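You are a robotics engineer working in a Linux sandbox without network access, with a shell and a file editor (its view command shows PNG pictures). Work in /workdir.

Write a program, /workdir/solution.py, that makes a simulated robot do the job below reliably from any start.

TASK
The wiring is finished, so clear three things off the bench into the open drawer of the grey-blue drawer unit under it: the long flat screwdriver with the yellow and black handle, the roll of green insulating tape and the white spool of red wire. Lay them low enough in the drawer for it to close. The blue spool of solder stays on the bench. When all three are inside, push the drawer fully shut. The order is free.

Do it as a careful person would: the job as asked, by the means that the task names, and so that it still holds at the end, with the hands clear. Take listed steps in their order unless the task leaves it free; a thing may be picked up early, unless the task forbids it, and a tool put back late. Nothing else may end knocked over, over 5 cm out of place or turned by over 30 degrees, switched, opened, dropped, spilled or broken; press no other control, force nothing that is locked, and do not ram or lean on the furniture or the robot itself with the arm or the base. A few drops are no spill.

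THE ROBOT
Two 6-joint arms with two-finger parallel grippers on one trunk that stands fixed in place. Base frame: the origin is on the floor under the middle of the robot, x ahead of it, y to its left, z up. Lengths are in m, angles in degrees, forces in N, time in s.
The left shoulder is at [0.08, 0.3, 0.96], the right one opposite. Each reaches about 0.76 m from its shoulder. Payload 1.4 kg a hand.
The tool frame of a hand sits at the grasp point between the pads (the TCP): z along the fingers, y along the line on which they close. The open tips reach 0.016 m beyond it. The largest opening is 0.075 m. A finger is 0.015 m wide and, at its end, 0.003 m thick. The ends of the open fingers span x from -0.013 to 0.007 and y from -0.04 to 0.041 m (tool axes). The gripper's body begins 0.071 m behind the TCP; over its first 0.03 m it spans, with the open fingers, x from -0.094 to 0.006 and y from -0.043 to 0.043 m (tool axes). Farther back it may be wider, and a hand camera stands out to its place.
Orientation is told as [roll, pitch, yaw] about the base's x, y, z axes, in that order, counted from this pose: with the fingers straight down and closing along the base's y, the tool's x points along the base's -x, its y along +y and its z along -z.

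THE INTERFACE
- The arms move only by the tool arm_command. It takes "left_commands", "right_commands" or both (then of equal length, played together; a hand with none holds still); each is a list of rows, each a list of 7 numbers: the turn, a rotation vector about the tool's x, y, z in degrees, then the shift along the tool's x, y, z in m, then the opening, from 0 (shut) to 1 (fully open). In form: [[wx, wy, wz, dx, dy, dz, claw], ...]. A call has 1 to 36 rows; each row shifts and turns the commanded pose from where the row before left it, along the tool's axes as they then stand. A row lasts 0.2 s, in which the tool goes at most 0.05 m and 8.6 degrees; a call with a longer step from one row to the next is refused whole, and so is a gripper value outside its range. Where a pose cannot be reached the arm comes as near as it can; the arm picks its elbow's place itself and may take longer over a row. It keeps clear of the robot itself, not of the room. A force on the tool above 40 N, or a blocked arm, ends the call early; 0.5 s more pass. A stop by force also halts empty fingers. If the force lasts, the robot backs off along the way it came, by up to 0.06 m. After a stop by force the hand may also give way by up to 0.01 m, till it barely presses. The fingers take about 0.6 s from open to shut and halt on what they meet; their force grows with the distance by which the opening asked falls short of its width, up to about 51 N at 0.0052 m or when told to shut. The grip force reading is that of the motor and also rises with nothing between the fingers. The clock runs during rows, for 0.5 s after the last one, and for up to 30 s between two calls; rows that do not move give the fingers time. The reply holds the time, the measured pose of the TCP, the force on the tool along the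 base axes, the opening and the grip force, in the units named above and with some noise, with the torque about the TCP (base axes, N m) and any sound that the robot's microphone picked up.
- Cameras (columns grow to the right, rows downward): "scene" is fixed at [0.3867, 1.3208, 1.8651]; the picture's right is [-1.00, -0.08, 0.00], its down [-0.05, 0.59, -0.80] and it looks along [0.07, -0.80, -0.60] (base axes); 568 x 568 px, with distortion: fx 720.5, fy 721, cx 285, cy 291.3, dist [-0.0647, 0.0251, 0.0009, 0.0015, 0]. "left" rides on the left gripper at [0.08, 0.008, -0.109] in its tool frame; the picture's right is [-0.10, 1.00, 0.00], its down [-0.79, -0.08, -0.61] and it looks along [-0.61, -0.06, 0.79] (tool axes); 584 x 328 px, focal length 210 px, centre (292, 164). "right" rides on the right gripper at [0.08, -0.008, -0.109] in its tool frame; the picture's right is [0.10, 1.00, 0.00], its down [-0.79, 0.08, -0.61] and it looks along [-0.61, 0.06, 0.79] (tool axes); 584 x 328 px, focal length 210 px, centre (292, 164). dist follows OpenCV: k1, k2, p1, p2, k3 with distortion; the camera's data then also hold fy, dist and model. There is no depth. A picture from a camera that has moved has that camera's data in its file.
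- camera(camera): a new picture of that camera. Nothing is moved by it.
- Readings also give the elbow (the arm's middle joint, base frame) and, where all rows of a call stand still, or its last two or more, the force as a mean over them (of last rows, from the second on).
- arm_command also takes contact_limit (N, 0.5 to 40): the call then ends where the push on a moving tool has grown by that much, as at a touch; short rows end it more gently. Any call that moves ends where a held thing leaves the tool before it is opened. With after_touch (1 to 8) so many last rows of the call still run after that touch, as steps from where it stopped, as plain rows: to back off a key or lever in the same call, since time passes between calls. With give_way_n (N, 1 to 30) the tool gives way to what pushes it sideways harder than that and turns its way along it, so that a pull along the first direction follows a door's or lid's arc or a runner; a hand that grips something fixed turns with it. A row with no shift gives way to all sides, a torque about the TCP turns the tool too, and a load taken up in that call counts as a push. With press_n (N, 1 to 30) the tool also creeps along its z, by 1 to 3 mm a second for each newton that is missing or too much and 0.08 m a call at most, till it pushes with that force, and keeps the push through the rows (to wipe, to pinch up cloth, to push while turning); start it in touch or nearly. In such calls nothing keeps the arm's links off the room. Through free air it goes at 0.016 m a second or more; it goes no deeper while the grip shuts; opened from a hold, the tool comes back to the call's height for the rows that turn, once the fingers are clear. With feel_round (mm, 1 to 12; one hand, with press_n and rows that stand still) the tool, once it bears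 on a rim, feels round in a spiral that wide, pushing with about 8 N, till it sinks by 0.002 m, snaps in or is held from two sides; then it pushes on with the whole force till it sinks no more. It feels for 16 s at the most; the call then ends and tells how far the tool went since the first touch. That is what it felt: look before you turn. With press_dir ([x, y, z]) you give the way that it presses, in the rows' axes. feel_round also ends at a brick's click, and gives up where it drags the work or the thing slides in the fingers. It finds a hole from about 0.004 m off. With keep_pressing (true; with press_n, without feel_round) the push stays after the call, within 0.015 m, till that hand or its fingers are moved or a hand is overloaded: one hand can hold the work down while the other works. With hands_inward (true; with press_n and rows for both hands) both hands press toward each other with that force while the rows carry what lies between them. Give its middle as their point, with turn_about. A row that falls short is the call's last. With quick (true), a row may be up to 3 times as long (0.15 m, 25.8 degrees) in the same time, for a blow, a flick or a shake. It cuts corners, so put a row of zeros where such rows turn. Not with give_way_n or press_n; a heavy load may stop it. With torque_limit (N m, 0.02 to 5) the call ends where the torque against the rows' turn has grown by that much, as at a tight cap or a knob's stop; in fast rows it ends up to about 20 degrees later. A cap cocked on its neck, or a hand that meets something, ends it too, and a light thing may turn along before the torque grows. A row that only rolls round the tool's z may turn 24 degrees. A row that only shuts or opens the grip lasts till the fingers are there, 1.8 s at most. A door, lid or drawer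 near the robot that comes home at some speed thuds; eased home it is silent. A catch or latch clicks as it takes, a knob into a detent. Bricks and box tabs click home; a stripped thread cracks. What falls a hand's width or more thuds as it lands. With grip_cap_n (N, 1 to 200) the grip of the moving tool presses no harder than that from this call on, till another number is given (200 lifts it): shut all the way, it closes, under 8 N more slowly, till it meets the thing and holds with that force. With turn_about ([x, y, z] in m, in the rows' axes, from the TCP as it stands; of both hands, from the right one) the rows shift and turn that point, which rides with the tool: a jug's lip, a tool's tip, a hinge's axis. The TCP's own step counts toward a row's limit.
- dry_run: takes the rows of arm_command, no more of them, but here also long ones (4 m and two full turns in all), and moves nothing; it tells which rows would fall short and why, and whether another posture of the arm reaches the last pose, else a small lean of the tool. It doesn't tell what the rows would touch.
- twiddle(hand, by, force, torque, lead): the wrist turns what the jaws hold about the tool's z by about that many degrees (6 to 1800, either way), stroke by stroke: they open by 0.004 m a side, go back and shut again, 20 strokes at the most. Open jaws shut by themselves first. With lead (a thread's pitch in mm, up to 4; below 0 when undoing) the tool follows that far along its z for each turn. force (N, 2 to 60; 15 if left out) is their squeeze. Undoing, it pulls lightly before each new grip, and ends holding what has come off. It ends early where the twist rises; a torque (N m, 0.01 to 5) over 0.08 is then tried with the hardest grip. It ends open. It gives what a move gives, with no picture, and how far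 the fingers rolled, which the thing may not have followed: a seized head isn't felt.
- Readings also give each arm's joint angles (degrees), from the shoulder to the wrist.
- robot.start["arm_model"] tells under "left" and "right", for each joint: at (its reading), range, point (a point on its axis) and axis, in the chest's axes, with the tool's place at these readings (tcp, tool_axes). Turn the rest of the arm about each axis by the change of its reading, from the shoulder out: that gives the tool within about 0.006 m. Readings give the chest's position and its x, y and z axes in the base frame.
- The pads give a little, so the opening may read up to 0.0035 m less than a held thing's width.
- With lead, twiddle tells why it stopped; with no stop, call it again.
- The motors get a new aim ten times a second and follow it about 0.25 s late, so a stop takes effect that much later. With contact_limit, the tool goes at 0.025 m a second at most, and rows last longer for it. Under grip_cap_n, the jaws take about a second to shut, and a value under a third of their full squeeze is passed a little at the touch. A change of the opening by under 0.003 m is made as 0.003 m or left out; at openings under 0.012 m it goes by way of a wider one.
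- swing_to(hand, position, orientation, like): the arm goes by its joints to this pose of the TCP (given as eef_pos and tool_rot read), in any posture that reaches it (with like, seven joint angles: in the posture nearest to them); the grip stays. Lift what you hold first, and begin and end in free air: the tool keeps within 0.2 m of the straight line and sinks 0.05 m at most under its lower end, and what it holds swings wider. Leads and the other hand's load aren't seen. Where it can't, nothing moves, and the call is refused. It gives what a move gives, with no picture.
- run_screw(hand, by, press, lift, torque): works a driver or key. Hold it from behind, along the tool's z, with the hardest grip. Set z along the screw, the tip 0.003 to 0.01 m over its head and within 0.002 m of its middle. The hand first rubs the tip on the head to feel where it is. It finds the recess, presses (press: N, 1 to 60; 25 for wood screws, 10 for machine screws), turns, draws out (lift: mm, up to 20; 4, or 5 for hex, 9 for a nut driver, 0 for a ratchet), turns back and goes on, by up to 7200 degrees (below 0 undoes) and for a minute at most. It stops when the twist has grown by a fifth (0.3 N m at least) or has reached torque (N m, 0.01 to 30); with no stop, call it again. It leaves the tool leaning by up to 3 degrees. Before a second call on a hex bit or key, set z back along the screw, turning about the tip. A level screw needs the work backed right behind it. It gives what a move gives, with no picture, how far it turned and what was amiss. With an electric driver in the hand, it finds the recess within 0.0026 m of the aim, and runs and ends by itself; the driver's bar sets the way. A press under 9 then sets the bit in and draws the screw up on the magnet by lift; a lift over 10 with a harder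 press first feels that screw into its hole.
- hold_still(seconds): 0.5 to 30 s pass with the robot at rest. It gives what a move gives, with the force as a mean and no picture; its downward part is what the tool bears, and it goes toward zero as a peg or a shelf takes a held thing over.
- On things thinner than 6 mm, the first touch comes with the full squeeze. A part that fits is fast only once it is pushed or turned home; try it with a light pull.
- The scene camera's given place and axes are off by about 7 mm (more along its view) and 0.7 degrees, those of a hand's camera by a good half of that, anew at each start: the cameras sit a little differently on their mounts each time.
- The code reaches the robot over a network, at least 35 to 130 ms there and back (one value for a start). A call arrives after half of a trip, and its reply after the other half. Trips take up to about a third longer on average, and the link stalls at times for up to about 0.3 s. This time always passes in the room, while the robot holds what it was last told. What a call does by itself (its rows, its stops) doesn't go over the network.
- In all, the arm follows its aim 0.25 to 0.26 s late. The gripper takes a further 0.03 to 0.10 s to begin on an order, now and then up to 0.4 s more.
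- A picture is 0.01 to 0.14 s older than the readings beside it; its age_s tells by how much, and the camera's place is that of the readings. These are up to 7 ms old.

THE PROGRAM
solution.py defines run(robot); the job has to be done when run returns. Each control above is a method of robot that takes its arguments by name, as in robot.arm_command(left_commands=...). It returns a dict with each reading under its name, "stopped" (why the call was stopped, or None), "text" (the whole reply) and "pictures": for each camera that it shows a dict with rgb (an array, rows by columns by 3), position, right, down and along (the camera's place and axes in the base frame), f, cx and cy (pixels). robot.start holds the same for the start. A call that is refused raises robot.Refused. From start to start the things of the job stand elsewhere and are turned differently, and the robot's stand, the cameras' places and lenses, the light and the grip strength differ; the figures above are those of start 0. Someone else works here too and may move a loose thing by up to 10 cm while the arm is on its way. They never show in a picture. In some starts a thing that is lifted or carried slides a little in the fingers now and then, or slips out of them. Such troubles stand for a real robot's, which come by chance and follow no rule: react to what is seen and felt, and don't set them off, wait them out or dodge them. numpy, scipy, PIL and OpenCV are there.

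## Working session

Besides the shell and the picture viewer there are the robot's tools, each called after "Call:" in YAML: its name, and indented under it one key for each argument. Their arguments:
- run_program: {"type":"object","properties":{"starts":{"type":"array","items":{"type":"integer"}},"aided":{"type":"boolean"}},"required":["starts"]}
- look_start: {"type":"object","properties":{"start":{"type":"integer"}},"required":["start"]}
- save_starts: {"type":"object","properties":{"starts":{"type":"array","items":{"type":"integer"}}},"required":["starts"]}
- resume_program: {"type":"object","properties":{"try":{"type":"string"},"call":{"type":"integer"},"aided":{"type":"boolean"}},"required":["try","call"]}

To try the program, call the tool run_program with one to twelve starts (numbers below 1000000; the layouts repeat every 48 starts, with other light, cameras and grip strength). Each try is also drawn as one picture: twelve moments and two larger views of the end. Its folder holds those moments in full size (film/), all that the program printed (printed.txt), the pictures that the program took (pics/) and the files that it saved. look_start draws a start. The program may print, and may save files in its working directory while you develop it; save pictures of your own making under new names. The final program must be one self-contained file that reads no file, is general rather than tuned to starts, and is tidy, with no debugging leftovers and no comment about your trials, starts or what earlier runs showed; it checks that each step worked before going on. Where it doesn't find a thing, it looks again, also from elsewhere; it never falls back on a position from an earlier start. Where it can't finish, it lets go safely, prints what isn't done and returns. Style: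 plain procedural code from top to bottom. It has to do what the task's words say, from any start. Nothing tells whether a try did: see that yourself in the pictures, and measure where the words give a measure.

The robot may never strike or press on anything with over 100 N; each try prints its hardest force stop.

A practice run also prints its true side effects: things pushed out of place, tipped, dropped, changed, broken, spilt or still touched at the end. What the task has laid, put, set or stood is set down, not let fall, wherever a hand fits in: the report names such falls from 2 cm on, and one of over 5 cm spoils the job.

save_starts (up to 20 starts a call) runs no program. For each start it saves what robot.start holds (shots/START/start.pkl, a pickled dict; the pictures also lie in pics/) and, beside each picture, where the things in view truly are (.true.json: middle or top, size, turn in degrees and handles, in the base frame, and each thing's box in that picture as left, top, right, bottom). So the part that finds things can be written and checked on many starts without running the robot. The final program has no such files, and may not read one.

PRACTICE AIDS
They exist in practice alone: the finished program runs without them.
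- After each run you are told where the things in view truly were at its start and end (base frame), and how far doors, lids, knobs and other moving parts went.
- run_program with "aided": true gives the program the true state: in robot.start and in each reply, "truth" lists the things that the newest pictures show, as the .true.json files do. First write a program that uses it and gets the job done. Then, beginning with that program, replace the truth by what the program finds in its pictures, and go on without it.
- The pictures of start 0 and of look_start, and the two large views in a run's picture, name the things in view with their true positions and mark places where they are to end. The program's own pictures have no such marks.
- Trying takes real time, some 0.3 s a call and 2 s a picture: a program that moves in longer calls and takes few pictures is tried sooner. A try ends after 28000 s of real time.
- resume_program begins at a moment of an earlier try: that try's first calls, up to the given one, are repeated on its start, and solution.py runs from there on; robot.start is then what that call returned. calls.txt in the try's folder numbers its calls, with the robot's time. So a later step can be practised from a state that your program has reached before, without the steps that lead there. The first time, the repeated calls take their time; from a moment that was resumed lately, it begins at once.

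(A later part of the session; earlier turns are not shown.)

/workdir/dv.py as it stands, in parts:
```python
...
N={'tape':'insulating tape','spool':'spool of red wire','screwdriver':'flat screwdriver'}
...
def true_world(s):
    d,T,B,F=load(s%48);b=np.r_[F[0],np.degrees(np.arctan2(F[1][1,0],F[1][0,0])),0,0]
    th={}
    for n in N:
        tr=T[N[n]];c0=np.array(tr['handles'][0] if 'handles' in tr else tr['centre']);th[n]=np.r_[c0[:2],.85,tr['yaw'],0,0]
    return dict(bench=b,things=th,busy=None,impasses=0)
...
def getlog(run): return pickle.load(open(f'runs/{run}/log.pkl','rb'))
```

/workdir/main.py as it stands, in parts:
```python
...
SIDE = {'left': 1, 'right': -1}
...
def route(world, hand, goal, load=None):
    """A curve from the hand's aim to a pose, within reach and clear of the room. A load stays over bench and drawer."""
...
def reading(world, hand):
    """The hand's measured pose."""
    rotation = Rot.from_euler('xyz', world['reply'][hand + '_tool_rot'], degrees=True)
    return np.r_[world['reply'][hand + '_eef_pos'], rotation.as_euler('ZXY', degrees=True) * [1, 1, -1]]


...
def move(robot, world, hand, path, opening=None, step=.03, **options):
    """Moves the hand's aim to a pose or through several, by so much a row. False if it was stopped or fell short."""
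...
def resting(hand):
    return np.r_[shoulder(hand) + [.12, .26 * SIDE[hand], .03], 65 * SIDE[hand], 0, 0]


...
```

Call:
run_program:
  starts: [167,400,412,414,416,425,428,405,388,393,411,418]
  aided: true

```text
start 167: the program ran to its end; ended at 233 s after 138 calls; force stops 0; side effects: none; picture: runs/042_start167/film.png
truly, at the start (base frame, m): flat screwdriver middle [0.64, 0.023, 0.865], turned -82.0 degrees; second drawer inside top [0.548, -0.12, 0.503], turned -90.0 degrees; insulating tape middle [0.653, 0.223, 0.859], turned 100.0 degrees; spool of red wire middle [0.664, -0.234, 0.864], turned -100.0 degrees; second drawer middle [0.491, -0.12, 0.511], slid to 0.25 (shut 0.0, open 0.395); new brass piezo disc middle [0.805, 0.12, 0.85], turned -90.0 degrees
truly, at the end (base frame, m): flat screwdriver middle [0.725, -0.149, 0.518], turned -76.0 degrees; insulating tape middle [0.676, -0.012, 0.512], turned 14.0 degrees; spool of red wire middle [0.678, -0.221, 0.517], turned -20.0 degrees; second drawer middle [0.741, -0.12, 0.511], slid to -0.0 (shut 0.0, open 0.395)
truly, parts that move: second drawer slides from 0 (shut) to 395 (open) mm: 250 at the start, -0 to 250 on the way, -0 at the end; top drawer slides from 0 (shut) to 395 (open) mm: 0 at the start, 0 to 0 on the way, 0 at the end; third drawer slides from 0 (shut) to 395 (open) mm: 0 at the start, 0 to 0 on the way, 0 at the end; bottom drawer slides from 0 (shut) to 395 (open) mm: 0 at the start, 0 to 0 on the way, 0 at the end; glue gun trigger turns from 0 (shut) to 24 (open) degrees: -0 at the start, -0 to -0 on the way, -0 at the end; amplifier power key slides from 0 (shut) to 1 (open) mm: -0 at the start, -0 to -0 on the way, -0 at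 the end; amplifier gain knob turns from 0 (shut) to 270 (open) degrees: 0 at the start, 0 to 0 on the way, 0 at the end

start 400: the program ran to its end; ended at 233 s after 141 calls; force stops 0; side effects: none; picture: runs/042_start400/film.png
truly, at the start (base frame, m): flat screwdriver middle [0.665, -0.082, 0.865], turned 119.0 degrees; second drawer inside top [0.548, -0.12, 0.503], turned -90.0 degrees; insulating tape middle [0.727, 0.213, 0.859], turned -84.0 degrees; spool of red wire middle [0.547, -0.309, 0.864], turned 169.0 degrees; second drawer middle [0.491, -0.12, 0.511], slid to 0.25 (shut 0.0, open 0.395); new brass piezo disc middle [0.805, 0.12, 0.85], turned -90.0 degrees
truly, at the end (base frame, m): flat screwdriver middle [0.738, -0.09, 0.518], turned 64.0 degrees; spool of red wire middle [0.686, -0.233, 0.517], turned -91.0 degrees; second drawer middle [0.741, -0.12, 0.511], slid to -0.0 (shut 0.0, open 0.395)
truly, parts that move: second drawer slides from 0 (shut) to 395 (open) mm: 250 at the start, 0 to 250.2 on the way, -0 at the end; top drawer slides from 0 (shut) to 395 (open) mm: 0 at the start, 0 to 0 on the way, 0 at the end; third drawer slides from 0 (shut) to 395 (open) mm: 0 at the start, 0 to 0 on the way, 0 at the end; bottom drawer slides from 0 (shut) to 395 (open) mm: 0 at the start, 0 to 0 on the way, 0 at the end; amplifier gain knob turns from 0 (shut) to 270 (open) degrees: 0 at the start, 0 to 0 on the way, 0 at the end

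start 412: the program ran to its end; ended at 228 s after 144 calls; force stops 0; side effects: none; picture: runs/042_start412/film.png
truly, at the start (base frame, m): flat screwdriver middle [0.667, -0.141, 0.865], turned -131.0 degrees; second drawer inside top [0.548, -0.12, 0.503], turned -90.0 degrees; insulating tape middle [0.69, 0.252, 0.859], turned 114.0 degrees; spool of red wire middle [0.651, -0.288, 0.864], turned -2.0 degrees; second drawer middle [0.491, -0.12, 0.511], slid to 0.25 (shut 0.0, open 0.395); new brass piezo disc middle [0.805, 0.12, 0.85], turned -90.0 degrees
truly, at the end (base frame, m): insulating tape middle [0.668, -0.016, 0.512], turned 24.0 degrees; spool of red wire middle [0.672, -0.22, 0.517], turned 92.0 degrees; second drawer middle [0.741, -0.12, 0.511], slid to -0.0 (shut 0.0, open 0.395)
truly, parts that move: second drawer slides from 0 (shut) to 395 (open) mm: 250 at the start, -0 to 250.1 on the way, -0 at the end; glue gun trigger turns from 0 (shut) to 24 (open) degrees: -0 at the start, -0 to -0 on the way, -0 at the end; top drawer slides from 0 (shut) to 395 (open) mm: 0 at the start, 0 to 0 on the way, 0 at the end; amplifier gain knob turns from 0 (shut) to 270 (open) degrees: 0 at the start, 0 to 0 on the way, 0 at the end; third drawer slides from 0 (shut) to 395 (open) mm: 0 at the start, 0 to 0 on the way, 0 at the end; bottom drawer slides from 0 (shut) to 395 (open) mm: 0 at the start, 0 to 0 on the way, 0 at the end

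start 414: the program ran to its end; ended at 462 s after 218 calls; force stops 0; side effects: flat screwdriver on the floor; picture: runs/042_start414/film.png
truly, at the start (base frame, m): flat screwdriver middle [0.662, -0.088, 0.865], turned -142.0 degrees; second drawer inside top [0.598, -0.12, 0.503], turned -90.0 degrees; insulating tape middle [0.75, 0.289, 0.859], turned 82.0 degrees; spool of red wire middle [0.814, -0.251, 0.864], turned -119.0 degrees; second drawer middle [0.541, -0.12, 0.511], slid to 0.25 (shut 0.0, open 0.395)
truly, at the end (base frame, m): flat screwdriver middle [0.599, 0.013, 0.008], turned 70.0 degrees; second drawer inside top [0.598, -0.12, 0.503], turned -90.0 degrees; insulating tape middle [0.484, -0.033, 0.512], turned 6.0 degrees; spool of red wire middle [0.505, -0.238, 0.517], turned -24.0 degrees; second drawer middle [0.541, -0.12, 0.511], slid to 0.2501 (shut 0.0, open 0.395)
truly, parts that move: second drawer slides from 0 (shut) to 395 (open) mm: 250 at the start, 250 to 250.1 on the way, 250.1 at the end; top drawer slides from 0 (shut) to 395 (open) mm: 0 at the start, 0 to 0 on the way, 0 at the end; third drawer slides from 0 (shut) to 395 (open) mm: 0 at the start, 0 to 0 on the way, 0 at the end; bottom drawer slides from 0 (shut) to 395 (open) mm: 0 at the start, 0 to 0 on the way, 0 at the end; glue gun trigger turns from 0 (shut) to 24 (open) degrees: -0 at the start, -0 to -0 on the way, -0 at the end; amplifier gain knob turns from 0 (shut) to 270 (open) degrees: 0 at the start, 0 to 0 on the way, 0 at the end; fume fan switch turns from -12 (shut) to 12 (open) degrees: -12 at the start, -12 to -12 on the way, -12 at the end
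Not done: the drawer stays open. Not lying low in it: the screwdriver.

start 416: the program ran to its end; ended at 274 s after 177 calls; force stops 0; side effects: none; picture: runs/042_start416/film.png
truly, at the start (base frame, m): flat screwdriver middle [0.696, -0.066, 0.865], turned -68.0 degrees; second drawer inside top [0.598, -0.07, 0.503], turned -90.0 degrees; insulating tape middle [0.714, 0.116, 0.859], turned -23.0 degrees; spool of red wire middle [0.748, -0.312, 0.864], turned -121.0 degrees; second drawer middle [0.541, -0.07, 0.511], slid to 0.25 (shut 0.0, open 0.395)
truly, at the end (base frame, m): insulating tape middle [0.734, 0.033, 0.512], turned -100.0 degrees; second drawer middle [0.791, -0.07, 0.511], slid to -0.0 (shut 0.0, open 0.395)
truly, parts that move: second drawer slides from 0 (shut) to 395 (open) mm: 250 at the start, 0 to 250.4 on the way, -0 at the end; top drawer slides from 0 (shut) to 395 (open) mm: 0 at the start, 0 to 0 on the way, 0 at the end; amplifier power key slides from 0 (shut) to 1 (open) mm: -0 at the start, -0 to -0 on the way, -0 at the end; amplifier gain knob turns from 0 (shut) to 270 (open) degrees: 0 at the start, 0 to 0 on the way, 0 at the end; glue gun trigger turns from 0 (shut) to 24 (open) degrees: -0 at the start, -0 to -0 on the way, -0 at the end; third drawer slides from 0 (shut) to 395 (open) mm: 0 at the start, 0 to 0 on the way, 0 at the end; bottom drawer slides from 0 (shut) to 395 (open) mm: 0 at the start, 0 to 0 on the way, 0 at the end; fume fan switch turns from -12 (shut) to 12 (open) degrees: -12 at the start, -12 to -12 on the way, -12 at the end

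start 425: the program ran to its end; ended at 226 s after 145 calls; force stops 0; side effects: none; picture: runs/042_start425/film.png
truly, at the start (base frame, m): flat screwdriver middle [0.728, -0.064, 0.865], turned -159.0 degrees; second drawer inside top [0.598, -0.07, 0.503], turned -90.0 degrees; insulating tape middle [0.64, 0.142, 0.859], turned -163.0 degrees; spool of red wire middle [0.628, -0.224, 0.864], turned 78.0 degrees; second drawer middle [0.541, -0.07, 0.511], slid to 0.25 (shut 0.0, open 0.395)
truly, at the end (base frame, m): flat screwdriver middle [0.785, -0.11, 0.518], turned -64.0 degrees; second drawer middle [0.791, -0.07, 0.511], slid to -0.0 (shut 0.0, open 0.395)
truly, parts that move: second drawer slides from 0 (shut) to 395 (open) mm: 250 at the start, -0 to 250.1 on the way, -0 at the end; glue gun trigger turns from 0 (shut) to 24 (open) degrees: -0 at the start, -0 to -0 on the way, -0 at the end; top drawer slides from 0 (shut) to 395 (open) mm: 0 at the start, 0 to 0 on the way, 0 at the end; third drawer slides from 0 (shut) to 395 (open) mm: 0 at the start, 0 to 0 on the way, 0 at the end; bottom drawer slides from 0 (shut) to 395 (open) mm: 0 at the start, 0 to 0 on the way, 0 at the end; amplifier gain knob turns from 0 (shut) to 270 (open) degrees: 0 at the start, 0 to 0 on the way, 0 at the end

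start 428: the program ran to its end; ended at 213 s after 132 calls; force stops 0; side effects: none; picture: runs/042_start428/film.png
truly, at the start (base frame, m): flat screwdriver middle [0.671, -0.059, 0.865], turned -12.0 degrees; second drawer inside top [0.598, -0.07, 0.503], turned -90.0 degrees; insulating tape middle [0.735, 0.292, 0.859], turned -130.0 degrees; spool of red wire middle [0.687, -0.321, 0.864], turned 8.0 degrees; second drawer middle [0.541, -0.07, 0.511], slid to 0.25 (shut 0.0, open 0.395)
truly, at the end (base frame, m): insulating tape middle [0.716, 0.018, 0.512], turned 142.0 degrees; spool of red wire middle [0.723, -0.183, 0.517], turned 96.0 degrees; second drawer middle [0.791, -0.07, 0.511], slid to -0.0 (shut 0.0, open 0.395)
truly, parts that move: second drawer slides from 0 (shut) to 395 (open) mm: 250 at the start, 0 to 250 on the way, -0 at the end; glue gun trigger turns from 0 (shut) to 24 (open) degrees: -0 at the start, -0 to -0 on the way, -0 at the end; top drawer slides from 0 (shut) to 395 (open) mm: 0 at the start, 0 to 0 on the way, 0 at the end; third drawer slides from 0 (shut) to 395 (open) mm: 0 at the start, 0 to 0 on the way, 0 at the end; bottom drawer slides from 0 (shut) to 395 (open) mm: 0 at the start, 0 to 0 on the way, 0 at the end

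start 405: the program ran to its end; ended at 457 s after 320 calls; force stops 0; side effects: none; picture: runs/042_start405/film.png
truly, at the start (base frame, m): flat screwdriver middle [0.618, 0.009, 0.865], turned -73.0 degrees; second drawer inside top [0.598, -0.07, 0.503], turned -90.0 degrees; insulating tape middle [0.609, 0.296, 0.859], turned 106.0 degrees; spool of red wire middle [0.669, -0.227, 0.864], turned -104.0 degrees; second drawer middle [0.541, -0.07, 0.511], slid to 0.25 (shut 0.0, open 0.395)
truly, at the end (base frame, m): flat screwdriver middle [0.748, -0.07, 0.518], turned -26.0 degrees; second drawer inside top [0.848, -0.07, 0.503], turned -90.0 degrees; insulating tape middle [0.737, 0.033, 0.512], turned 20.0 degrees; spool of red wire middle [0.722, -0.182, 0.517], turned -25.0 degrees; second drawer middle [0.791, -0.07, 0.511], slid to -0.0 (shut 0.0, open 0.395)
truly, parts that move: second drawer slides from 0 (shut) to 395 (open) mm: 250 at the start, 0 to 250.3 on the way, -0 at the end; top drawer slides from 0 (shut) to 395 (open) mm: 0 at the start, 0 to 0 on the way, 0 at the end; third drawer slides from 0 (shut) to 395 (open) mm: 0 at the start, 0 to 0 on the way, 0 at the end; bottom drawer slides from 0 (shut) to 395 (open) mm: 0 at the start, 0 to 0 on the way, 0 at the end; amplifier power key slides from 0 (shut) to 1 (open) mm: -0 at the start, -0 to -0 on the way, -0 at the end

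start 388: the program ran to its end; ended at 250 s after 150 calls; force stops 0; side effects: none; picture: runs/042_start388/film.png
truly, at the start (base frame, m): flat screwdriver middle [0.713, -0.076, 0.865], turned 5.0 degrees; second drawer inside top [0.598, -0.02, 0.503], turned -90.0 degrees; insulating tape middle [0.734, 0.237, 0.859], turned 52.0 degrees; spool of red wire middle [0.64, -0.263, 0.864], turned 147.0 degrees; second drawer middle [0.541, -0.02, 0.511], slid to 0.25 (shut 0.0, open 0.395)
truly, at the end (base frame, m): insulating tape middle [0.726, 0.089, 0.512], turned -24.0 degrees; spool of red wire middle [0.734, -0.125, 0.517], turned -126.0 degrees; second drawer middle [0.791, -0.02, 0.511], slid to -0.0 (shut 0.0, open 0.395)
truly, parts that move: second drawer slides from 0 (shut) to 395 (open) mm: 250 at the start, 0 to 250 on the way, -0 at the end; glue gun trigger turns from 0 (shut) to 24 (open) degrees: -0 at the start, -0 to -0 on the way, -0 at the end; top drawer slides from 0 (shut) to 395 (open) mm: 0 at the start, 0 to 0 on the way, 0 at the end; third drawer slides from 0 (shut) to 395 (open) mm: 0 at the start, 0 to 0 on the way, 0 at the end; bottom drawer slides from 0 (shut) to 395 (open) mm: 0 at the start, 0 to 0 on the way, 0 at the end; amplifier power key slides from 0 (shut) to 1 (open) mm: -0 at the start, -0 to -0 on the way, -0 at the end; amplifier gain knob turns from 0 (shut) to 270 (open) degrees: 0 at the start, 0 to 0 on the way, 0 at the end

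start 393: the program ran to its end; ended at 217 s after 138 calls; force stops 0; side effects: none; picture: runs/042_start393/film.png
truly, at the start (base frame, m): flat screwdriver middle [0.67, -0.103, 0.865], turned -105.0 degrees; second drawer inside top [0.498, -0.12, 0.503], turned -90.0 degrees; insulating tape middle [0.657, 0.282, 0.859], turned -80.0 degrees; spool of red wire middle [0.543, -0.245, 0.864], turned -112.0 degrees; second drawer middle [0.441, -0.12, 0.511], slid to 0.25 (shut 0.0, open 0.395); new brass piezo disc middle [0.755, 0.12, 0.85], turned -90.0 degrees; top drawer middle [0.691, -0.12, 0.616], slid to 0.0 (shut 0.0, open 0.395); glue stick in the gun middle [0.842, -0.325, 0.865], turned -170.0 degrees
truly, at the end (base frame, m): insulating tape middle [0.618, -0.024, 0.512], turned -165.0 degrees; spool of red wire middle [0.629, -0.231, 0.517], turned -21.0 degrees; second drawer middle [0.691, -0.12, 0.511], slid to -0.0 (shut 0.0, open 0.395)
truly, parts that move: second drawer slides from 0 (shut) to 395 (open) mm: 250 at the start, 0 to 250.3 on the way, -0 at the end; top drawer slides from 0 (shut) to 395 (open) mm: 0 at the start, 0 to 0 on the way, 0 at the end; glue gun trigger turns from 0 (shut) to 24 (open) degrees: -0 at the start, -0 to -0 on the way, -0 at the end; amplifier power key slides from 0 (shut) to 1 (open) mm: -0 at the start, -0 to -0 on the way, -0 at the end; third drawer slides from 0 (shut) to 395 (open) mm: 0 at the start, 0 to 0 on the way, 0 at the end; bottom drawer slides from 0 (shut) to 395 (open) mm: 0 at the start, 0 to 0 on the way, 0 at the end; amplifier gain knob turns from 0 (shut) to 270 (open) degrees: 0 at the start, 0 to 0 on the way, 0 at the end

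start 411: the program ran to its end; ended at 219 s after 134 calls; force stops 0; side effects: none; picture: runs/042_start411/film.png
truly, at the start (base frame, m): flat screwdriver middle [0.569, -0.011, 0.865], turned -95.0 degrees; second drawer inside top [0.498, -0.12, 0.503], turned -90.0 degrees; insulating tape middle [0.684, 0.123, 0.859], turned 104.0 degrees; spool of red wire middle [0.706, -0.185, 0.864], turned -118.0 degrees; second drawer middle [0.441, -0.12, 0.511], slid to 0.25 (shut 0.0, open 0.395); new brass piezo disc middle [0.755, 0.12, 0.85], turned -90.0 degrees; top drawer middle [0.691, -0.12, 0.616], slid to 0.0 (shut 0.0, open 0.395); glue stick in the gun middle [0.842, -0.325, 0.865], turned -170.0 degrees
truly, at the end (base frame, m): flat screwdriver middle [0.705, -0.077, 0.518], turned -88.0 degrees; insulating tape middle [0.608, -0.025, 0.512], turned 118.0 degrees; second drawer middle [0.691, -0.12, 0.511], slid to -0.0 (shut 0.0, open 0.395)
truly, parts that move: second drawer slides from 0 (shut) to 395 (open) mm: 250 at the start, 0 to 250 on the way, -0 at the end; top drawer slides from 0 (shut) to 395 (open) mm: 0 at the start, 0 to 0 on the way, 0 at the end; amplifier power key slides from 0 (shut) to 1 (open) mm: -0 at the start, -0 to -0 on the way, -0 at the end; amplifier gain knob turns from 0 (shut) to 270 (open) degrees: 0 at the start, 0 to 0 on the way, 0 at the end; glue gun trigger turns from 0 (shut) to 24 (open) degrees: -0 at the start, -0 to -0 on the way, -0 at the end; third drawer slides from 0 (shut) to 395 (open) mm: 0 at the start, 0 to 0 on the way, 0 at the end; bottom drawer slides from 0 (shut) to 395 (open) mm: 0 at the start, 0 to 0 on the way, 0 at the end

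start 418: the program ran to its end; ended at 195 s after 119 calls; force stops 0; side effects: none; picture: runs/042_start418/film.png
truly, at the start (base frame, m): flat screwdriver middle [0.554, 0.069, 0.865], turned 17.0 degrees; second drawer inside top [0.498, -0.12, 0.503], turned -90.0 degrees; insulating tape middle [0.65, 0.182, 0.859], turned 101.0 degrees; spool of red wire middle [0.55, -0.294, 0.864], turned 135.0 degrees; second drawer middle [0.441, -0.12, 0.511], slid to 0.25 (shut 0.0, open 0.395); new brass piezo disc middle [0.755, 0.12, 0.85], turned -90.0 degrees; top drawer middle [0.691, -0.12, 0.616], slid to 0.0 (shut 0.0, open 0.395); glue stick in the gun middle [0.842, -0.325, 0.865], turned -170.0 degrees
truly, at the end (base frame, m): flat screwdriver middle [0.681, -0.149, 0.518], turned -73.0 degrees; insulating tape middle [0.628, -0.011, 0.512], turned 25.0 degrees; spool of red wire middle [0.643, -0.222, 0.517], turned -133.0 degrees; second drawer middle [0.691, -0.12, 0.511], slid to -0.0 (shut 0.0, open 0.395)
truly, parts that move: second drawer slides from 0 (shut) to 395 (open) mm: 250 at the start, -0 to 250.2 on the way, -0 at the end; top drawer slides from 0 (shut) to 395 (open) mm: 0 at the start, 0 to 0 on the way, 0 at the end; glue gun trigger turns from 0 (shut) to 24 (open) degrees: -0 at the start, -0 to -0 on the way, -0 at the end; third drawer slides from 0 (shut) to 395 (open) mm: 0 at the start, 0 to 0 on the way, 0 at the end; bottom drawer slides from 0 (shut) to 395 (open) mm: 0 at the start, 0 to 0 on the way, 0 at the end
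```

```bash
cd /workdir && python summ.py 042; grep -c leant runs/042*/trace.txt; cat seg.sh; sh seg.sh 042_start414 "^take screwdriver" 1 48
```

```text
167 Ttax Tta Sta Tsp Ssp Wsc Tsc Ssc Dc | ta z512 gap27, sp z517 gap34, sc z518 gap32, bench -2,3,0
388 Tsp Ssp Pta Tta Sta Wsc Tscx Wsc Tsc Ssc Dc | ta z512 gap26, sp z517 gap29, sc z518 gap30, bench -11,-4,0
393 Tsp Ssp Tta Sta Wsc Wsc Tsc Ssc Dc | ta z512 gap39, sp z517 gap24, sc z518 gap-0, bench -10,-8,1
400 Tsp Ssp~59.4>57.8 Pta Tta Sta Wsc Tsc Ssc Dc | ta z512 gap36, sp z517 gap21, sc z518 gap28, bench -7,-9,-0
405 Tta Sta Tsp Ssp Wsc Wsc Isc Wsc Wsc Psc Wsc Wsc Wsc Wsc Wsc Wsc Wsc Wsc Wsc Wsc Wsc Wsc Isc Isc Tsc Ssc Dc | ta z512 gap32, sp z517 gap23, sc z518 gap8, bench -7,-4,0
411 Tsc Ssc~33.5>31.7 Pta Tta Sta Psp Tsp Ssp Dc | ta z512 gap31, sp z517 gap26, sc z518 gap19, bench 0,-11,0
412 Tsp Ssp Pta Tta Sta Wsc Tsc Ssc Dc | ta z512 gap31, sp z517 gap34, sc z518 gap34, bench -7,-2,1
414 Pta Tta Sta Psp Psp Tsp Ssp~59.9>0.0 Wsc Wsc ?sc Tscx ?sc ?sc ?sc ?sc ?sc | ta z512 gap47, sp z517 gap17, sc z8 gap-10, bench 10,-20,1
      ?sc #127 >> ['heard: thud, thud, thud']
416 Pta Tta Sta Psp Tsp Ssp Psc Psc Wsc Tsc Ssc Dc | ta z512 gap31, sp z517 gap29, sc z510 gap35, bench -8,-1,1
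418 Tsp Ssp Ttax Tscx Tta Sta Tsc Ssc Dc | ta z512 gap26, sp z517 gap32, sc z518 gap33, bench 1,2,-0
425 Tsp Ssp Tta Sta Psc Wsc Tsc Ssc Dc | ta z512 gap44, sp z517 gap21, sc z518 gap28, bench -4,-11,0
      Psc #77 >> ['left hand out of reach, approached as far as the arm can: row 3 (row 3: the arm is stretched; short by 0.004 m and 0
428 Tsp Ssp Pta Tta Sta Tscx Tsc Ssc Dc | ta z512 gap39, sp z517 gap21, sc z518 gap36, bench -5,-10,-0
runs/042_start167/trace.txt:0
runs/042_start388/trace.txt:0
runs/042_start393/trace.txt:0
runs/042_start400/trace.txt:0
runs/042_start405/trace.txt:0
runs/042_start411/trace.txt:0
runs/042_start412/trace.txt:0
runs/042_start414/trace.txt:0
runs/042_start416/trace.txt:0
runs/042_start418/trace.txt:0
runs/042_start425/trace.txt:0
runs/042_start428/trace.txt:0
# sh seg.sh RUN pattern nth count : compact trace from the nth match on
n=$(grep -n "$2" runs/$1/trace.txt | sed -n "$3p" | cut -d: -f1)
sed -n "$n,\$p" runs/$1/trace.txt | grep -v -e '-> None$' | sed -e 's/way:<(4, 6)> //' -e 's/0\.\([0-9][0-9][0-9]\)/\1/g' -e 's/, / /g' -e 's/^ *//' | cut -c1-160 | head -$4
take screwdriver {hold:(012,019) width:032 opening:056 score:026 hand:right grasp:[608 -202 869 71 -15 30] merit:017 form:screwdriver state:[499 -118 503 -110 0
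#125 t206.5 r move [579 -234 956 71 -15 30] off [1 -1 4] [0 -1 1] F[2 0 1] w56.3 g0 elb63
#126 picture 31 right
-> False
search screwdriver
inspect screwdriver [734 -075 0.85]
#127 >> ['heard: thud thud thud']
#127 t209.7 r move [527 -130 1.060 15 0 40] off [4 0 -11] [0 0 -1] F[-4 -3 -5] w0.0 g44 elb60
#128 picture 32 right
inspect screwdriver [0.73 205 0.85]
park 
#129 t214.7 r move [180 -560 990 -65 0 0] off [-1 1 1] [0 0 0] F[-2 5 -2] w0.0 g43 elb89
#130 t219.6 l move [619 235 991 -15 0 40] off [-1 1 7] [0 0 1] F[-11 1 -4] w0.0 g20 elb52
#131 picture 33 left
inspect screwdriver [737 -335 0.85]
park 
#132 t224.6 l move [180 560 990 65 0 0] off [0 -1 -1] [0 0 0] F[-1 -4 -2] w0.0 g20 elb89
#133 t229.4 r move [625 -305 991 -15 0 40] off [2 -2 3] [0 0 0] F[-13 -1 -6] w0.0 g44 elb47
#134 picture 34 right
inspect screwdriver [515 -217 503]
#135 t231.8 r move [450 -180 925 -30 0 25] off [1 -2 5] [0 1 0] F[1 0 0] w0.0 g44 elb91
#136 t234.2 r move [450 -180 669 -30 0 25] off [0 -1 2] [0 0 0] F[-4 -2 4] w0.0 g44 elb108
#137 picture 35 right
inspect screwdriver [514 -057 503]
park 
#138 t236.7 r move [450 -180 925 -30 0 25] off [-3 -2 -8] [0 -1 -1] F[-2 -2 -2] w0.0 g44 elb92
#139 t240.6 r move [180 -560 990 -65 0 0] off [4 0 -1] [0 0 0] F[-3 6 -3] w0.0 g44 elb88
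#140 t245.8 l move [460 -004 925 -45 0 25] off [4 3 4] [0 0 1] F[-8 6 -3] w0.0 g20 elb64
#141 t248.2 l move [460 -004 669 -45 0 25] off [0 3 2] [0 0 0] F[-5 4 4] w0.0 g20 elb83
#142 picture 36 left
search screwdriver
park 
#143 t250.7 l move [460 -004 925 -45 0 25] off [-1 3 -9] [0 0 -1] F[-4 4 -3] w0.0 g19 elb65
#144 t256.0 l move [180 560 990 65 0 0] off [-2 0 3] [0 0 1] F[-1 -6 -4] w0.0 g20 elb88
#145 picture 37 scene
inspect screwdriver [734 -075 0.85]
#146 t261.0 r move [527 -130 1.060 15 0 40] off [2 -3 2] [0 0 1] F[-9 -5 -6] w0.0 g44 elb61
#147 picture 38 right
inspect screwdriver [0.73 205 0.85]
park 
#148 t266.0 r move [180 -560 990 -65 0 0] off [0 1 -3] [0 0 0] F[-2 5 -3] w0.0 g44 elb89
#149 t271.1 l move [619 235 991 -15 0 40] off [-1 0 5] [0 0 1] F[-12 1 -5] w0.0 g20 elb53
#150 picture 39 left
inspect screwdriver [737 -335 0.85]
park 
#151 t276.1 l move [180 560 990 65 0 0] off [2 -2 0] [-1 0 0] F[-2 -4 -3] w0.0 g20 elb88
#152 t280.9 r move [625 -305 991 -15 0 40] off [2 -2 0] [0 0 0] F[-14 -1 -6] w0.0 g44 elb48
#153 picture 40 right
```

```bash
cd /workdir && sh seg.sh 042_start414 "^store spool" 1 95; cat pick.py
```

```text
store spool {hold:(0,019) width:061 opening:075 score:034 hand:right grasp:[636 -272 869 0 0 35] merit:019 form:spool state:[501 -238 503 90 0 -0]}
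#85 t137.0 r move [621 -259 948 0 0 36] off [-3 -2 -16] [0 0 -2] F[2 0 -4] w59.9 g20 elb54
#86 t140.7 r move [456 -242 925 90 -10 35] off [-3 -1 -3] [0 0 0] F[-4 1 -4] w59.6 g22 elb97
#87 t143.9 r move [456 -242 615 90 -10 35] off [2 -2 2] [0 0 0] F[-5 1 4] w59.6 g22 elb107
#88 t145.7 r move [501 -241 563 90 -10 35] off [1 -2 2] [0 0 0] F[-4 0 3] w59.6 g22 elb87
set_down right 061 [501 -241 522 90 -10 35] [-000 020 -000 0 0 0]
#89 t146.7 r move [501 -241 554 90 -10 35] off [0 -2 2] [0 0 0] F[-4 0 2] w59.6 g22 elb86
#90 t147.4 r move [501 -241 549 90 -10 35] off [-1 -3 2] [0 0 0] F[-2 1 2] w59.6 g22 elb85
#91 t148.2 r move [501 -241 544 90 -10 35] off [-1 -2 2] [0 0 0] F[-3 0 2] w59.6 g22 elb84
#92 t149.0 r move [501 -241 539 90 -10 35] off [-1 -3 2] [0 0 0] F[-2 1 2] w59.6 g22 elb83
#93 t149.8 r move [501 -241 534 90 -10 35] off [-1 -3 2] [0 0 0] F[-4 1 4] w59.6 g22 elb82
#94 t150.6 r move [501 -241 529 90 -10 35] off [-1 -2 2] [0 0 0] F[-3 1 4] w59.6 g22 elb82
#95 t151.4 r move [501 -241 524 90 -10 35] off [2 -2 4] [0 0 0] F[-3 0 4] w59.6 g22 elb80
#96 t152.2 r move [501 -241 519 90 -10 35] off [8 -1 9] [0 0 0] F[-5 0 6] w59.6 g22 elb79
#97 t152.9 r move [501 -241 526 90 -10 35] off [6 -1 2] [0 0 0] F[4 0 -1] w59.6 g21 elb80
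#98 t153.9 r move [501 -241 526 90 -10 35] off [4 -1 2] [0 0 0] F[2 -1 -1] w74.8 g0 elb80
#99 t155.7 r move [499 -250 578 90 -10 35] off [-1 1 -5] [0 1 0] F[3 0 -5] w74.8 g0 elb88
#100 picture 22 right
#101 t157.2 r move [456 -242 615 90 -10 35] off [-2 -2 -4] [0 1 0] F[3 -1 -3] w74.8 g0 elb107
#102 picture 23 right
inspect spool [501 -238 503]
#103 t160.2 r move [456 -242 925 90 -10 35] off [-1 0 -6] [0 1 0] F[-1 0 -3] w74.8 g0 elb96
#104 t165.0 r move [436 -200 925 -30 0 25] off [1 -2 1] [0 0 0] F[-4 -2 -2] w0.0 g18 elb98
#105 t167.4 r move [436 -200 669 -30 0 25] off [-2 1 2] [0 0 0] F[-4 -3 2] w0.0 g17 elb115
#106 picture 24 right
see spool ([508 -234 504 -0 0 5],710) err [3 4 1]
see spool ([508 -234 504 -0 0 5],710) err [3 4 1]
-> spool
best_storing screwdriver -> {hold:(012,019) width:032 opening:056 score:-040 hand:right grasp:[692 -066 869 38 -40 45] merit:-042 form:screwdriver state:[499 -1
plan_draw screwdriver -> {hold:(115,011) width:006 opening:044 score:-239 hand:right grasp:[611 -128 861 38 -5 35] last:[614 -316 861 58 -5 35] state:[677 -215 
plan_pull screwdriver -> {score:-247 hand:right first:[693 -083 890 -69 51 0] last:[629 -055 890 -69 51 0]} (0.5s)
draw_nearer screwdriver {hold:(115,011) width:006 opening:044 score:-239 hand:right grasp:[611 -128 861 38 -5 35] last:[614 -316 861 58 -5 35] state:[677 -215 8
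take screwdriver {hold:(115,011) width:006 opening:044 score:-239 hand:right grasp:[611 -128 861 38 -5 35] last:[614 -316 861 58 -5 35] state:[677 -215 850 -122
#107 t171.4 r move [436 -200 925 -30 0 25] off [-1 -1 -4] [0 0 -1] F[0 0 -3] w0.0 g17 elb97
#108 t174.5 r move [571 -152 946 38 -5 35] off [0 0 3] [0 0 0] F[-9 -1 -2] w44.5 g0 elb68
#109 picture 25 right
see screwdriver ([730 -050 851 -147 -3 4],615) err [21 1 1] -5
-> False
best_storing screwdriver -> None (0.0s)
plan_draw screwdriver -> {hold:(140,011) width:006 opening:044 score:-242 hand:right grasp:[610 -129 861 33 -5 35] last:[594 -331 861 53 -5 35] state:[680 -215 
plan_pull screwdriver -> {score:-253 hand:left first:[688 -072 886 62 -72 0] last:[592 016 886 62 -72 0]} (0.5s)
draw_nearer screwdriver {hold:(140,011) width:006 opening:044 score:-242 hand:right grasp:[610 -129 861 33 -5 35] last:[594 -331 861 53 -5 35] state:[680 -215 8
take screwdriver {hold:(140,011) width:006 opening:044 score:-242 hand:right grasp:[610 -129 861 33 -5 35] last:[594 -331 861 53 -5 35] state:[680 -215 850 -127
#110 t176.2 r move [568 -150 946 33 -5 35] off [1 -3 -3] [0 0 0] F[10 1 1] w44.5 g0 elb69
#111 picture 26 right
see screwdriver ([730 -047 852 -147 -3 4],620) err [21 4 2] -5
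#112 t178.2 r move [591 -132 895 33 -5 35] off [0 -2 2] [0 0 0] F[-8 -3 -1] w44.5 g0 elb67
#113 t178.9 r move [592 -133 890 33 -5 35] off [1 0 4] [0 0 0] F[-5 -1 0] w44.5 g0 elb67
#114 picture 27 right
see screwdriver ([719 -050 852 -147 -4 6],583) err [10 1 2] -5
#115 t180.5 r move [599 -128 859 33 -5 35] off [1 -2 20] [0 0 1] F[-8 -3 6] w44.5 g0 elb68
#116 picture 28 right
see screwdriver ([718 -049 852 -147 -4 5],577) err [9 2 2] -5
#117 t181.5 r move [599 -128 865 33 -5 35] off [1 -2 16] [0 0 1] F[-2 -1 5] w44.5 g0 elb68
#118 t184.1 r move [599 -128 865 33 -5 35] off [3 1 14] [0 0 2] F[-4 -1 3] w5.3 g35 elb68
-> True
#119 t189.4 r move [594 -331 891 53 -5 35] off [-3 0 -3] [0 0 -1] F[-13 3 -2] w5.3 g35 elb62
#120 t190.8 r move [594 -331 897 53 -5 35] off [2 0 1] [0 0 0] F[-5 2 -1] w44.2 g0 elb60
#121 t192.4 r move [562 -364 982 53 -5 35] off [1 0 -10] [0 1 -1] F[4 0 -1] w44.2 g0 elb49
#122 picture 29 right
see screwdriver ([641 -196 849 64 1 -0],456) err [22 -10 -1] 173 tilt173
search screwdriver
park 
#123 t198.8 r move [180 -560 990 -65 0 0] off [2 0 0] [1 0 0] F[-1 2 0] w1.1 g0 elb88
#124 picture 30 scene
see screwdriver ([613 -187 850 -109 0 -0],817) err [-6 -1 0] 0 tilt173
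best_storing screwdriver -> {hold:(012,019) width:032 opening:056 score:026 hand:right grasp:[608 -202 869 71 -15 30] merit:017 form:screwdriver state:[499 -118
take screwdriver {hold:(012,019) width:032 opening:056 score:026 hand:right grasp:[608 -202 869 71 -15 30] merit:017 form:screwdriver state:[499 -118 503 -110 0
#125 t206.5 r move [579 -234 956 71 -15 30] off [1 -1 4] [0 -1 1] F[2 0 1] w56.3 g0 elb63
#126 picture 31 right
-> False
search screwdriver
inspect screwdriver [734 -075 0.85]
#127 >> ['heard: thud thud thud']
#127 t209.7 r move [527 -130 1.060 15 0 40] off [4 0 -11] [0 0 -1] F[-4 -3 -5] w0.0 g44 elb60
#128 picture 32 right
inspect screwdriver [0.73 205 0.85]
park 
#129 t214.7 r move [180 -560 990 -65 0 0] off [-1 1 1] [0 0 0] F[-2 5 -2] w0.0 g43 elb89
#130 t219.6 l move [619 235 991 -15 0 40] off [-1 1 7] [0 0 1] F[-11 1 -4] w0.0 g20 elb52
#131 picture 33 left
inspect screwdriver [737 -335 0.85]
park 
#132 t224.6 l move [180 560 990 65 0 0] off [0 -1 -1] [0 0 0] F[-1 -4 -2] w0.0 g20 elb89
#133 t229.4 r move [625 -305 991 -15 0 40] off [2 -2 3] [0 0 0] F[-13 -1 -6] w0.0 g44 elb47
#134 picture 34 right
inspect screwdriver [515 -217 503]
#135 t231.8 r move [450 -180 925 -30 0 25] off [1 -2 5] [0 1 0] F[1 0 0] w0.0 g44 elb91
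#136 t234.2 r move [450 -180 669 -30 0 25] off [0 -1 2] [0 0 0] F[-4 -2 4] w0.0 g44 elb108
#137 picture 35 right
inspect screwdriver [514 -057 503]
park 
#138 t236.7 r move [450 -180 925 -30 0 25] off [-3 -2 -8] [0 -1 -1] F[-2 -2 -2] w0.0 g44 elb92
#139 t240.6 r move [180 -560 990 -65 0 0] off [4 0 -1] [0 0 0] F[-3 6 -3] w0.0 g44 elb88
#140 t245.8 l move [460 -004 925 -45 0 25] off [4 3 4] [0 0 1] F[-8 6 -3] w0.0 g20 elb64
# python pick.py RUN i j k ... -> pics/a.jpg
import sys
from common import *
ims=[]
for a in sys.argv[1:]:
    if not a.isdigit(): L=pickle.load(open('runs/'+a+'/log.pkl','rb'));continue
    tag,c,r=L[int(a)];im=r['pictures'][c]['rgb'][:,:,::-1].copy()
    if c=='scene': im=cv2.resize(im[120:448],(584,328))
    cv2.putText(im,tag,(5,20),0,.7,(0,0,255),2);ims.append(im)
sheet(ims,3,'pics/a.jpg')
```

```bash
cd /workdir && python pick.py 042_start414 25 26 27 28 29 30 31 32 22; python - <<'E'
import os;os.chdir('/workdir')
exec(open('dv.py').read())
L=getlog('042_start414')
for i in range(24,33):
    t,c,r=L[i]
    for x in r['truth']:
        if 'screwdriver' in x['name']: print(t,{k:v for k,v in x.items() if k not in('name','box','size')})
E
```

```text
24 inspect spool {'centre': [0.662, -0.088, 0.865], 'yaw': -142.0, 'tilt': 0, 'foot_top_z': [0.85, 0.881], 'handles': [[0.709, -0.051, 0.865]]}
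25 take screwdriver {'centre': [0.662, -0.088, 0.865], 'yaw': -142.0, 'tilt': 0, 'foot_top_z': [0.85, 0.881], 'handles': [[0.709, -0.051, 0.865]]}
26 take screwdriver {'centre': [0.662, -0.088, 0.865], 'yaw': -142.0, 'tilt': 0, 'foot_top_z': [0.85, 0.881], 'handles': [[0.709, -0.051, 0.865]]}
27 take screwdriver {'centre': [0.662, -0.088, 0.865], 'yaw': -142.0, 'tilt': 0, 'foot_top_z': [0.85, 0.881], 'handles': [[0.709, -0.051, 0.865]]}
28 take screwdriver {'centre': [0.662, -0.088, 0.865], 'yaw': -142.0, 'tilt': 0, 'foot_top_z': [0.85, 0.881], 'handles': [[0.709, -0.051, 0.865]]}
29 draw_nearer screwdriver {'centre': [0.6, -0.242, 0.857], 'yaw': -109.0, 'tilt': 173, 'foot_top_z': [0.83, 0.885], 'handles': [[0.619, -0.186, 0.865]]}
30 search screwdriver {'centre': [0.6, -0.242, 0.857], 'yaw': -109.0, 'tilt': 173, 'foot_top_z': [0.83, 0.885], 'handles': [[0.619, -0.186, 0.865]]}
31 take screwdriver {'centre': [0.547, 0.002, 0.858], 'yaw': 65.0, 'tilt': 61, 'foot_top_z': [0.763, 0.953], 'handles': [[0.53, -0.035, 0.903]]}
32 inspect screwdriver {'centre': [0.599, 0.013, 0.008], 'yaw': 70.0, 'tilt': 157, 'foot_top_z': [-0.025, 0.04], 'handles': [[0.579, -0.043, 0.015]]}
```

View /workdir/pics/a.jpg

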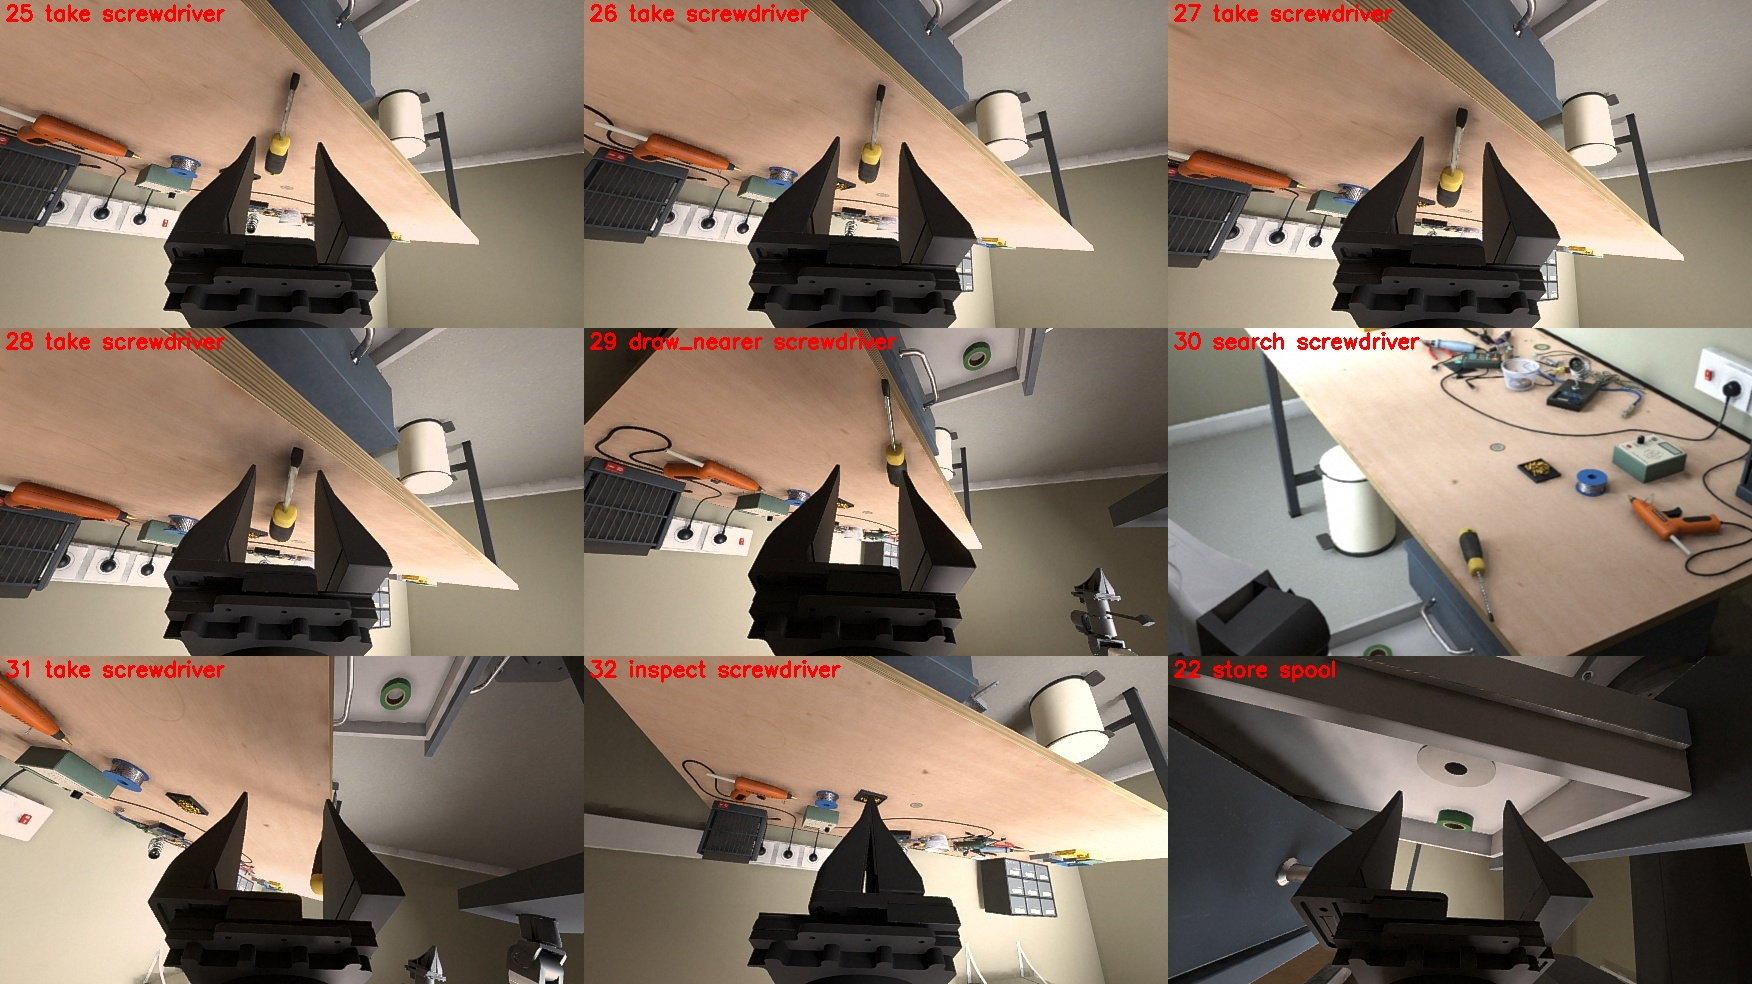

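```bash
cd /workdir && sed -n 115,130p runs/042_start414/calls.txt; ls runs/042_start414 runs/042_start414/film; grep -n "^bench" runs/042_start414/trace.txt; python - <<'E'
import os;os.chdir('/workdir')
exec(open('dv.py').read())
w=true_world(414);w['bench']=w['bench']+[.01,-.02,0,1,0,0];w['things']={'screwdriver':np.array([.613,-.187,.85,-109,0,0])};w['aim']={h:resting(h) for h in SIDE}
p=route(w,'right',np.array([.579,-.234,.956,71,-15,30]));print(p.round(3))
L=getlog('042_start414')
last={}
for t,c,r in L:
    for x in r['truth']:
        if x['name'] in N.values() and last.get(x['name'])!=x['centre']: print(t,x['name'],x['centre']);last[x['name']]=x['centre']
E
```

```text
115 180.5 s arm_command
116 180.6 s camera
117 181.5 s arm_command
118 184.1 s arm_command
119 189.4 s arm_command
120 190.8 s arm_command
121 192.4 s arm_command
122 192.5 s camera
123 198.8 s arm_command
124 198.9 s camera
125 206.5 s arm_command
126 206.6 s camera
127 209.7 s arm_command
128 209.8 s camera
129 214.7 s arm_command
130 219.6 s arm_command
runs/042_start414:
calls.txt
film
film.png
log.pkl
pics
printed.txt
solution.py
trace.txt

runs/042_start414/film:
00_0s.png
01_21s.png
02_51s.png
03_76s.png
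04_106s.png
05_137s.png
06_174s.png
07_210s.png
08_256s.png
09_322s.png
10_379s.png
11_462s.png
419:bench [0.335 -0.140 0.000 1 0 0] mount {left:([-0.004, -0.005, 0.001],0.672) right:([-0.006, -0.004, 0.005],0.649)}
[[  0.205  -0.54    0.988 -48.531  -1.816   3.633]
 [  0.23   -0.519   0.986 -33.125  -3.516   7.031]
 [  0.255  -0.499   0.984 -18.781  -5.098  10.195]
 [  0.28   -0.479   0.982  -5.5    -6.562  13.125]
 [  0.305  -0.458   0.979   6.719  -7.91   15.82 ]
 [  0.33   -0.438   0.977  17.875  -9.141  18.281]
 [  0.355  -0.417   0.975  27.969 -10.254  20.508]
 [  0.379  -0.397   0.973  37.    -11.25   22.5  ]
 [  0.404  -0.377   0.971  44.969 -12.129  24.258]
 [  0.429  -0.356   0.969  51.875 -12.891  25.781]
 [  0.454  -0.336   0.967  57.719 -13.535  27.07 ]
 [  0.479  -0.316   0.964  62.5   -14.062  28.125]
 [  0.504  -0.295   0.962  66.219 -14.473  28.945]
 [  0.529  -0.275   0.96   68.875 -14.766  29.531]
 [  0.554  -0.254   0.958  70.469 -14.941  29.883]
 [  0.579  -0.234   0.956  71.    -15.     30.   ]]
0 survey  flat screwdriver [0.662, -0.088, 0.865]
0 survey  insulating tape [0.75, 0.289, 0.859]
0 survey  spool of red wire [0.814, -0.251, 0.864]
7 pull_nearer tape insulating tape [0.639, 0.28, 0.859]
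11 store tape insulating tape [0.484, -0.033, 0.512]
15 pull_nearer spool spool of red wire [0.719, -0.259, 0.864]
18 pull_nearer spool spool of red wire [0.637, -0.263, 0.864]
22 store spool spool of red wire [0.505, -0.238, 0.517]
29 draw_nearer screwdriver flat screwdriver [0.6, -0.242, 0.857]
31 take screwdriver flat screwdriver [0.547, 0.002, 0.858]
32 inspect screwdriver flat screwdriver [0.599, 0.013, 0.008]
```

View /workdir/runs/042_start414/film.png

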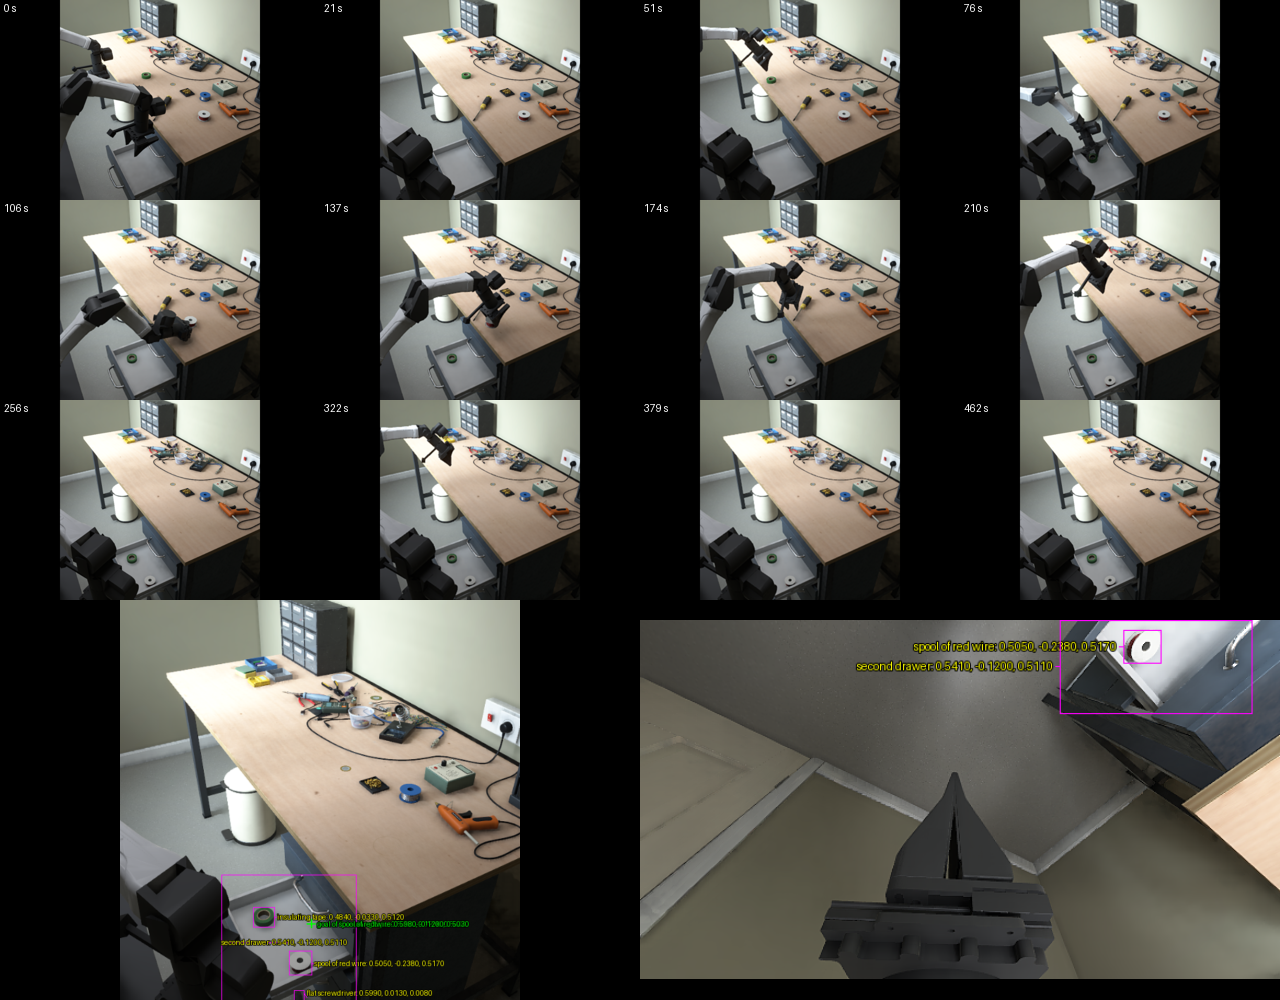

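```bash
cd /workdir && cp main.py solution.py && cat >> solution.py <<'E'


def run(robot):
    world = dict(reply=robot.hold_still(seconds=.5), busy=None, claw=dict.fromkeys(SIDE, 0), things={'screwdriver':np.array([.613,-.187,.85,-109,0,0])})
    world['bench']=np.array([.335,-.14,0,1,0,0]);world['aim']={h:resting(h) for h in SIDE}
    def show():
        r=robot.camera(camera='scene')
        t=[x for x in r['truth'] if 'screwdriver' in x['name']]
        print(r.get('time_s'),reading(world,'right')[:3].round(3),t and (t[0]['centre'],t[0]['yaw'],t[0]['tilt']))
    show()
    for p in route(world,'right',np.array([.579,-.234,.956,71,-15,30]))[1::2]:
        move(robot,world,'right',p,.056);show()
    for _ in range(3): robot.hold_still(seconds=.5);show()
E
```

```text
(no output)
```

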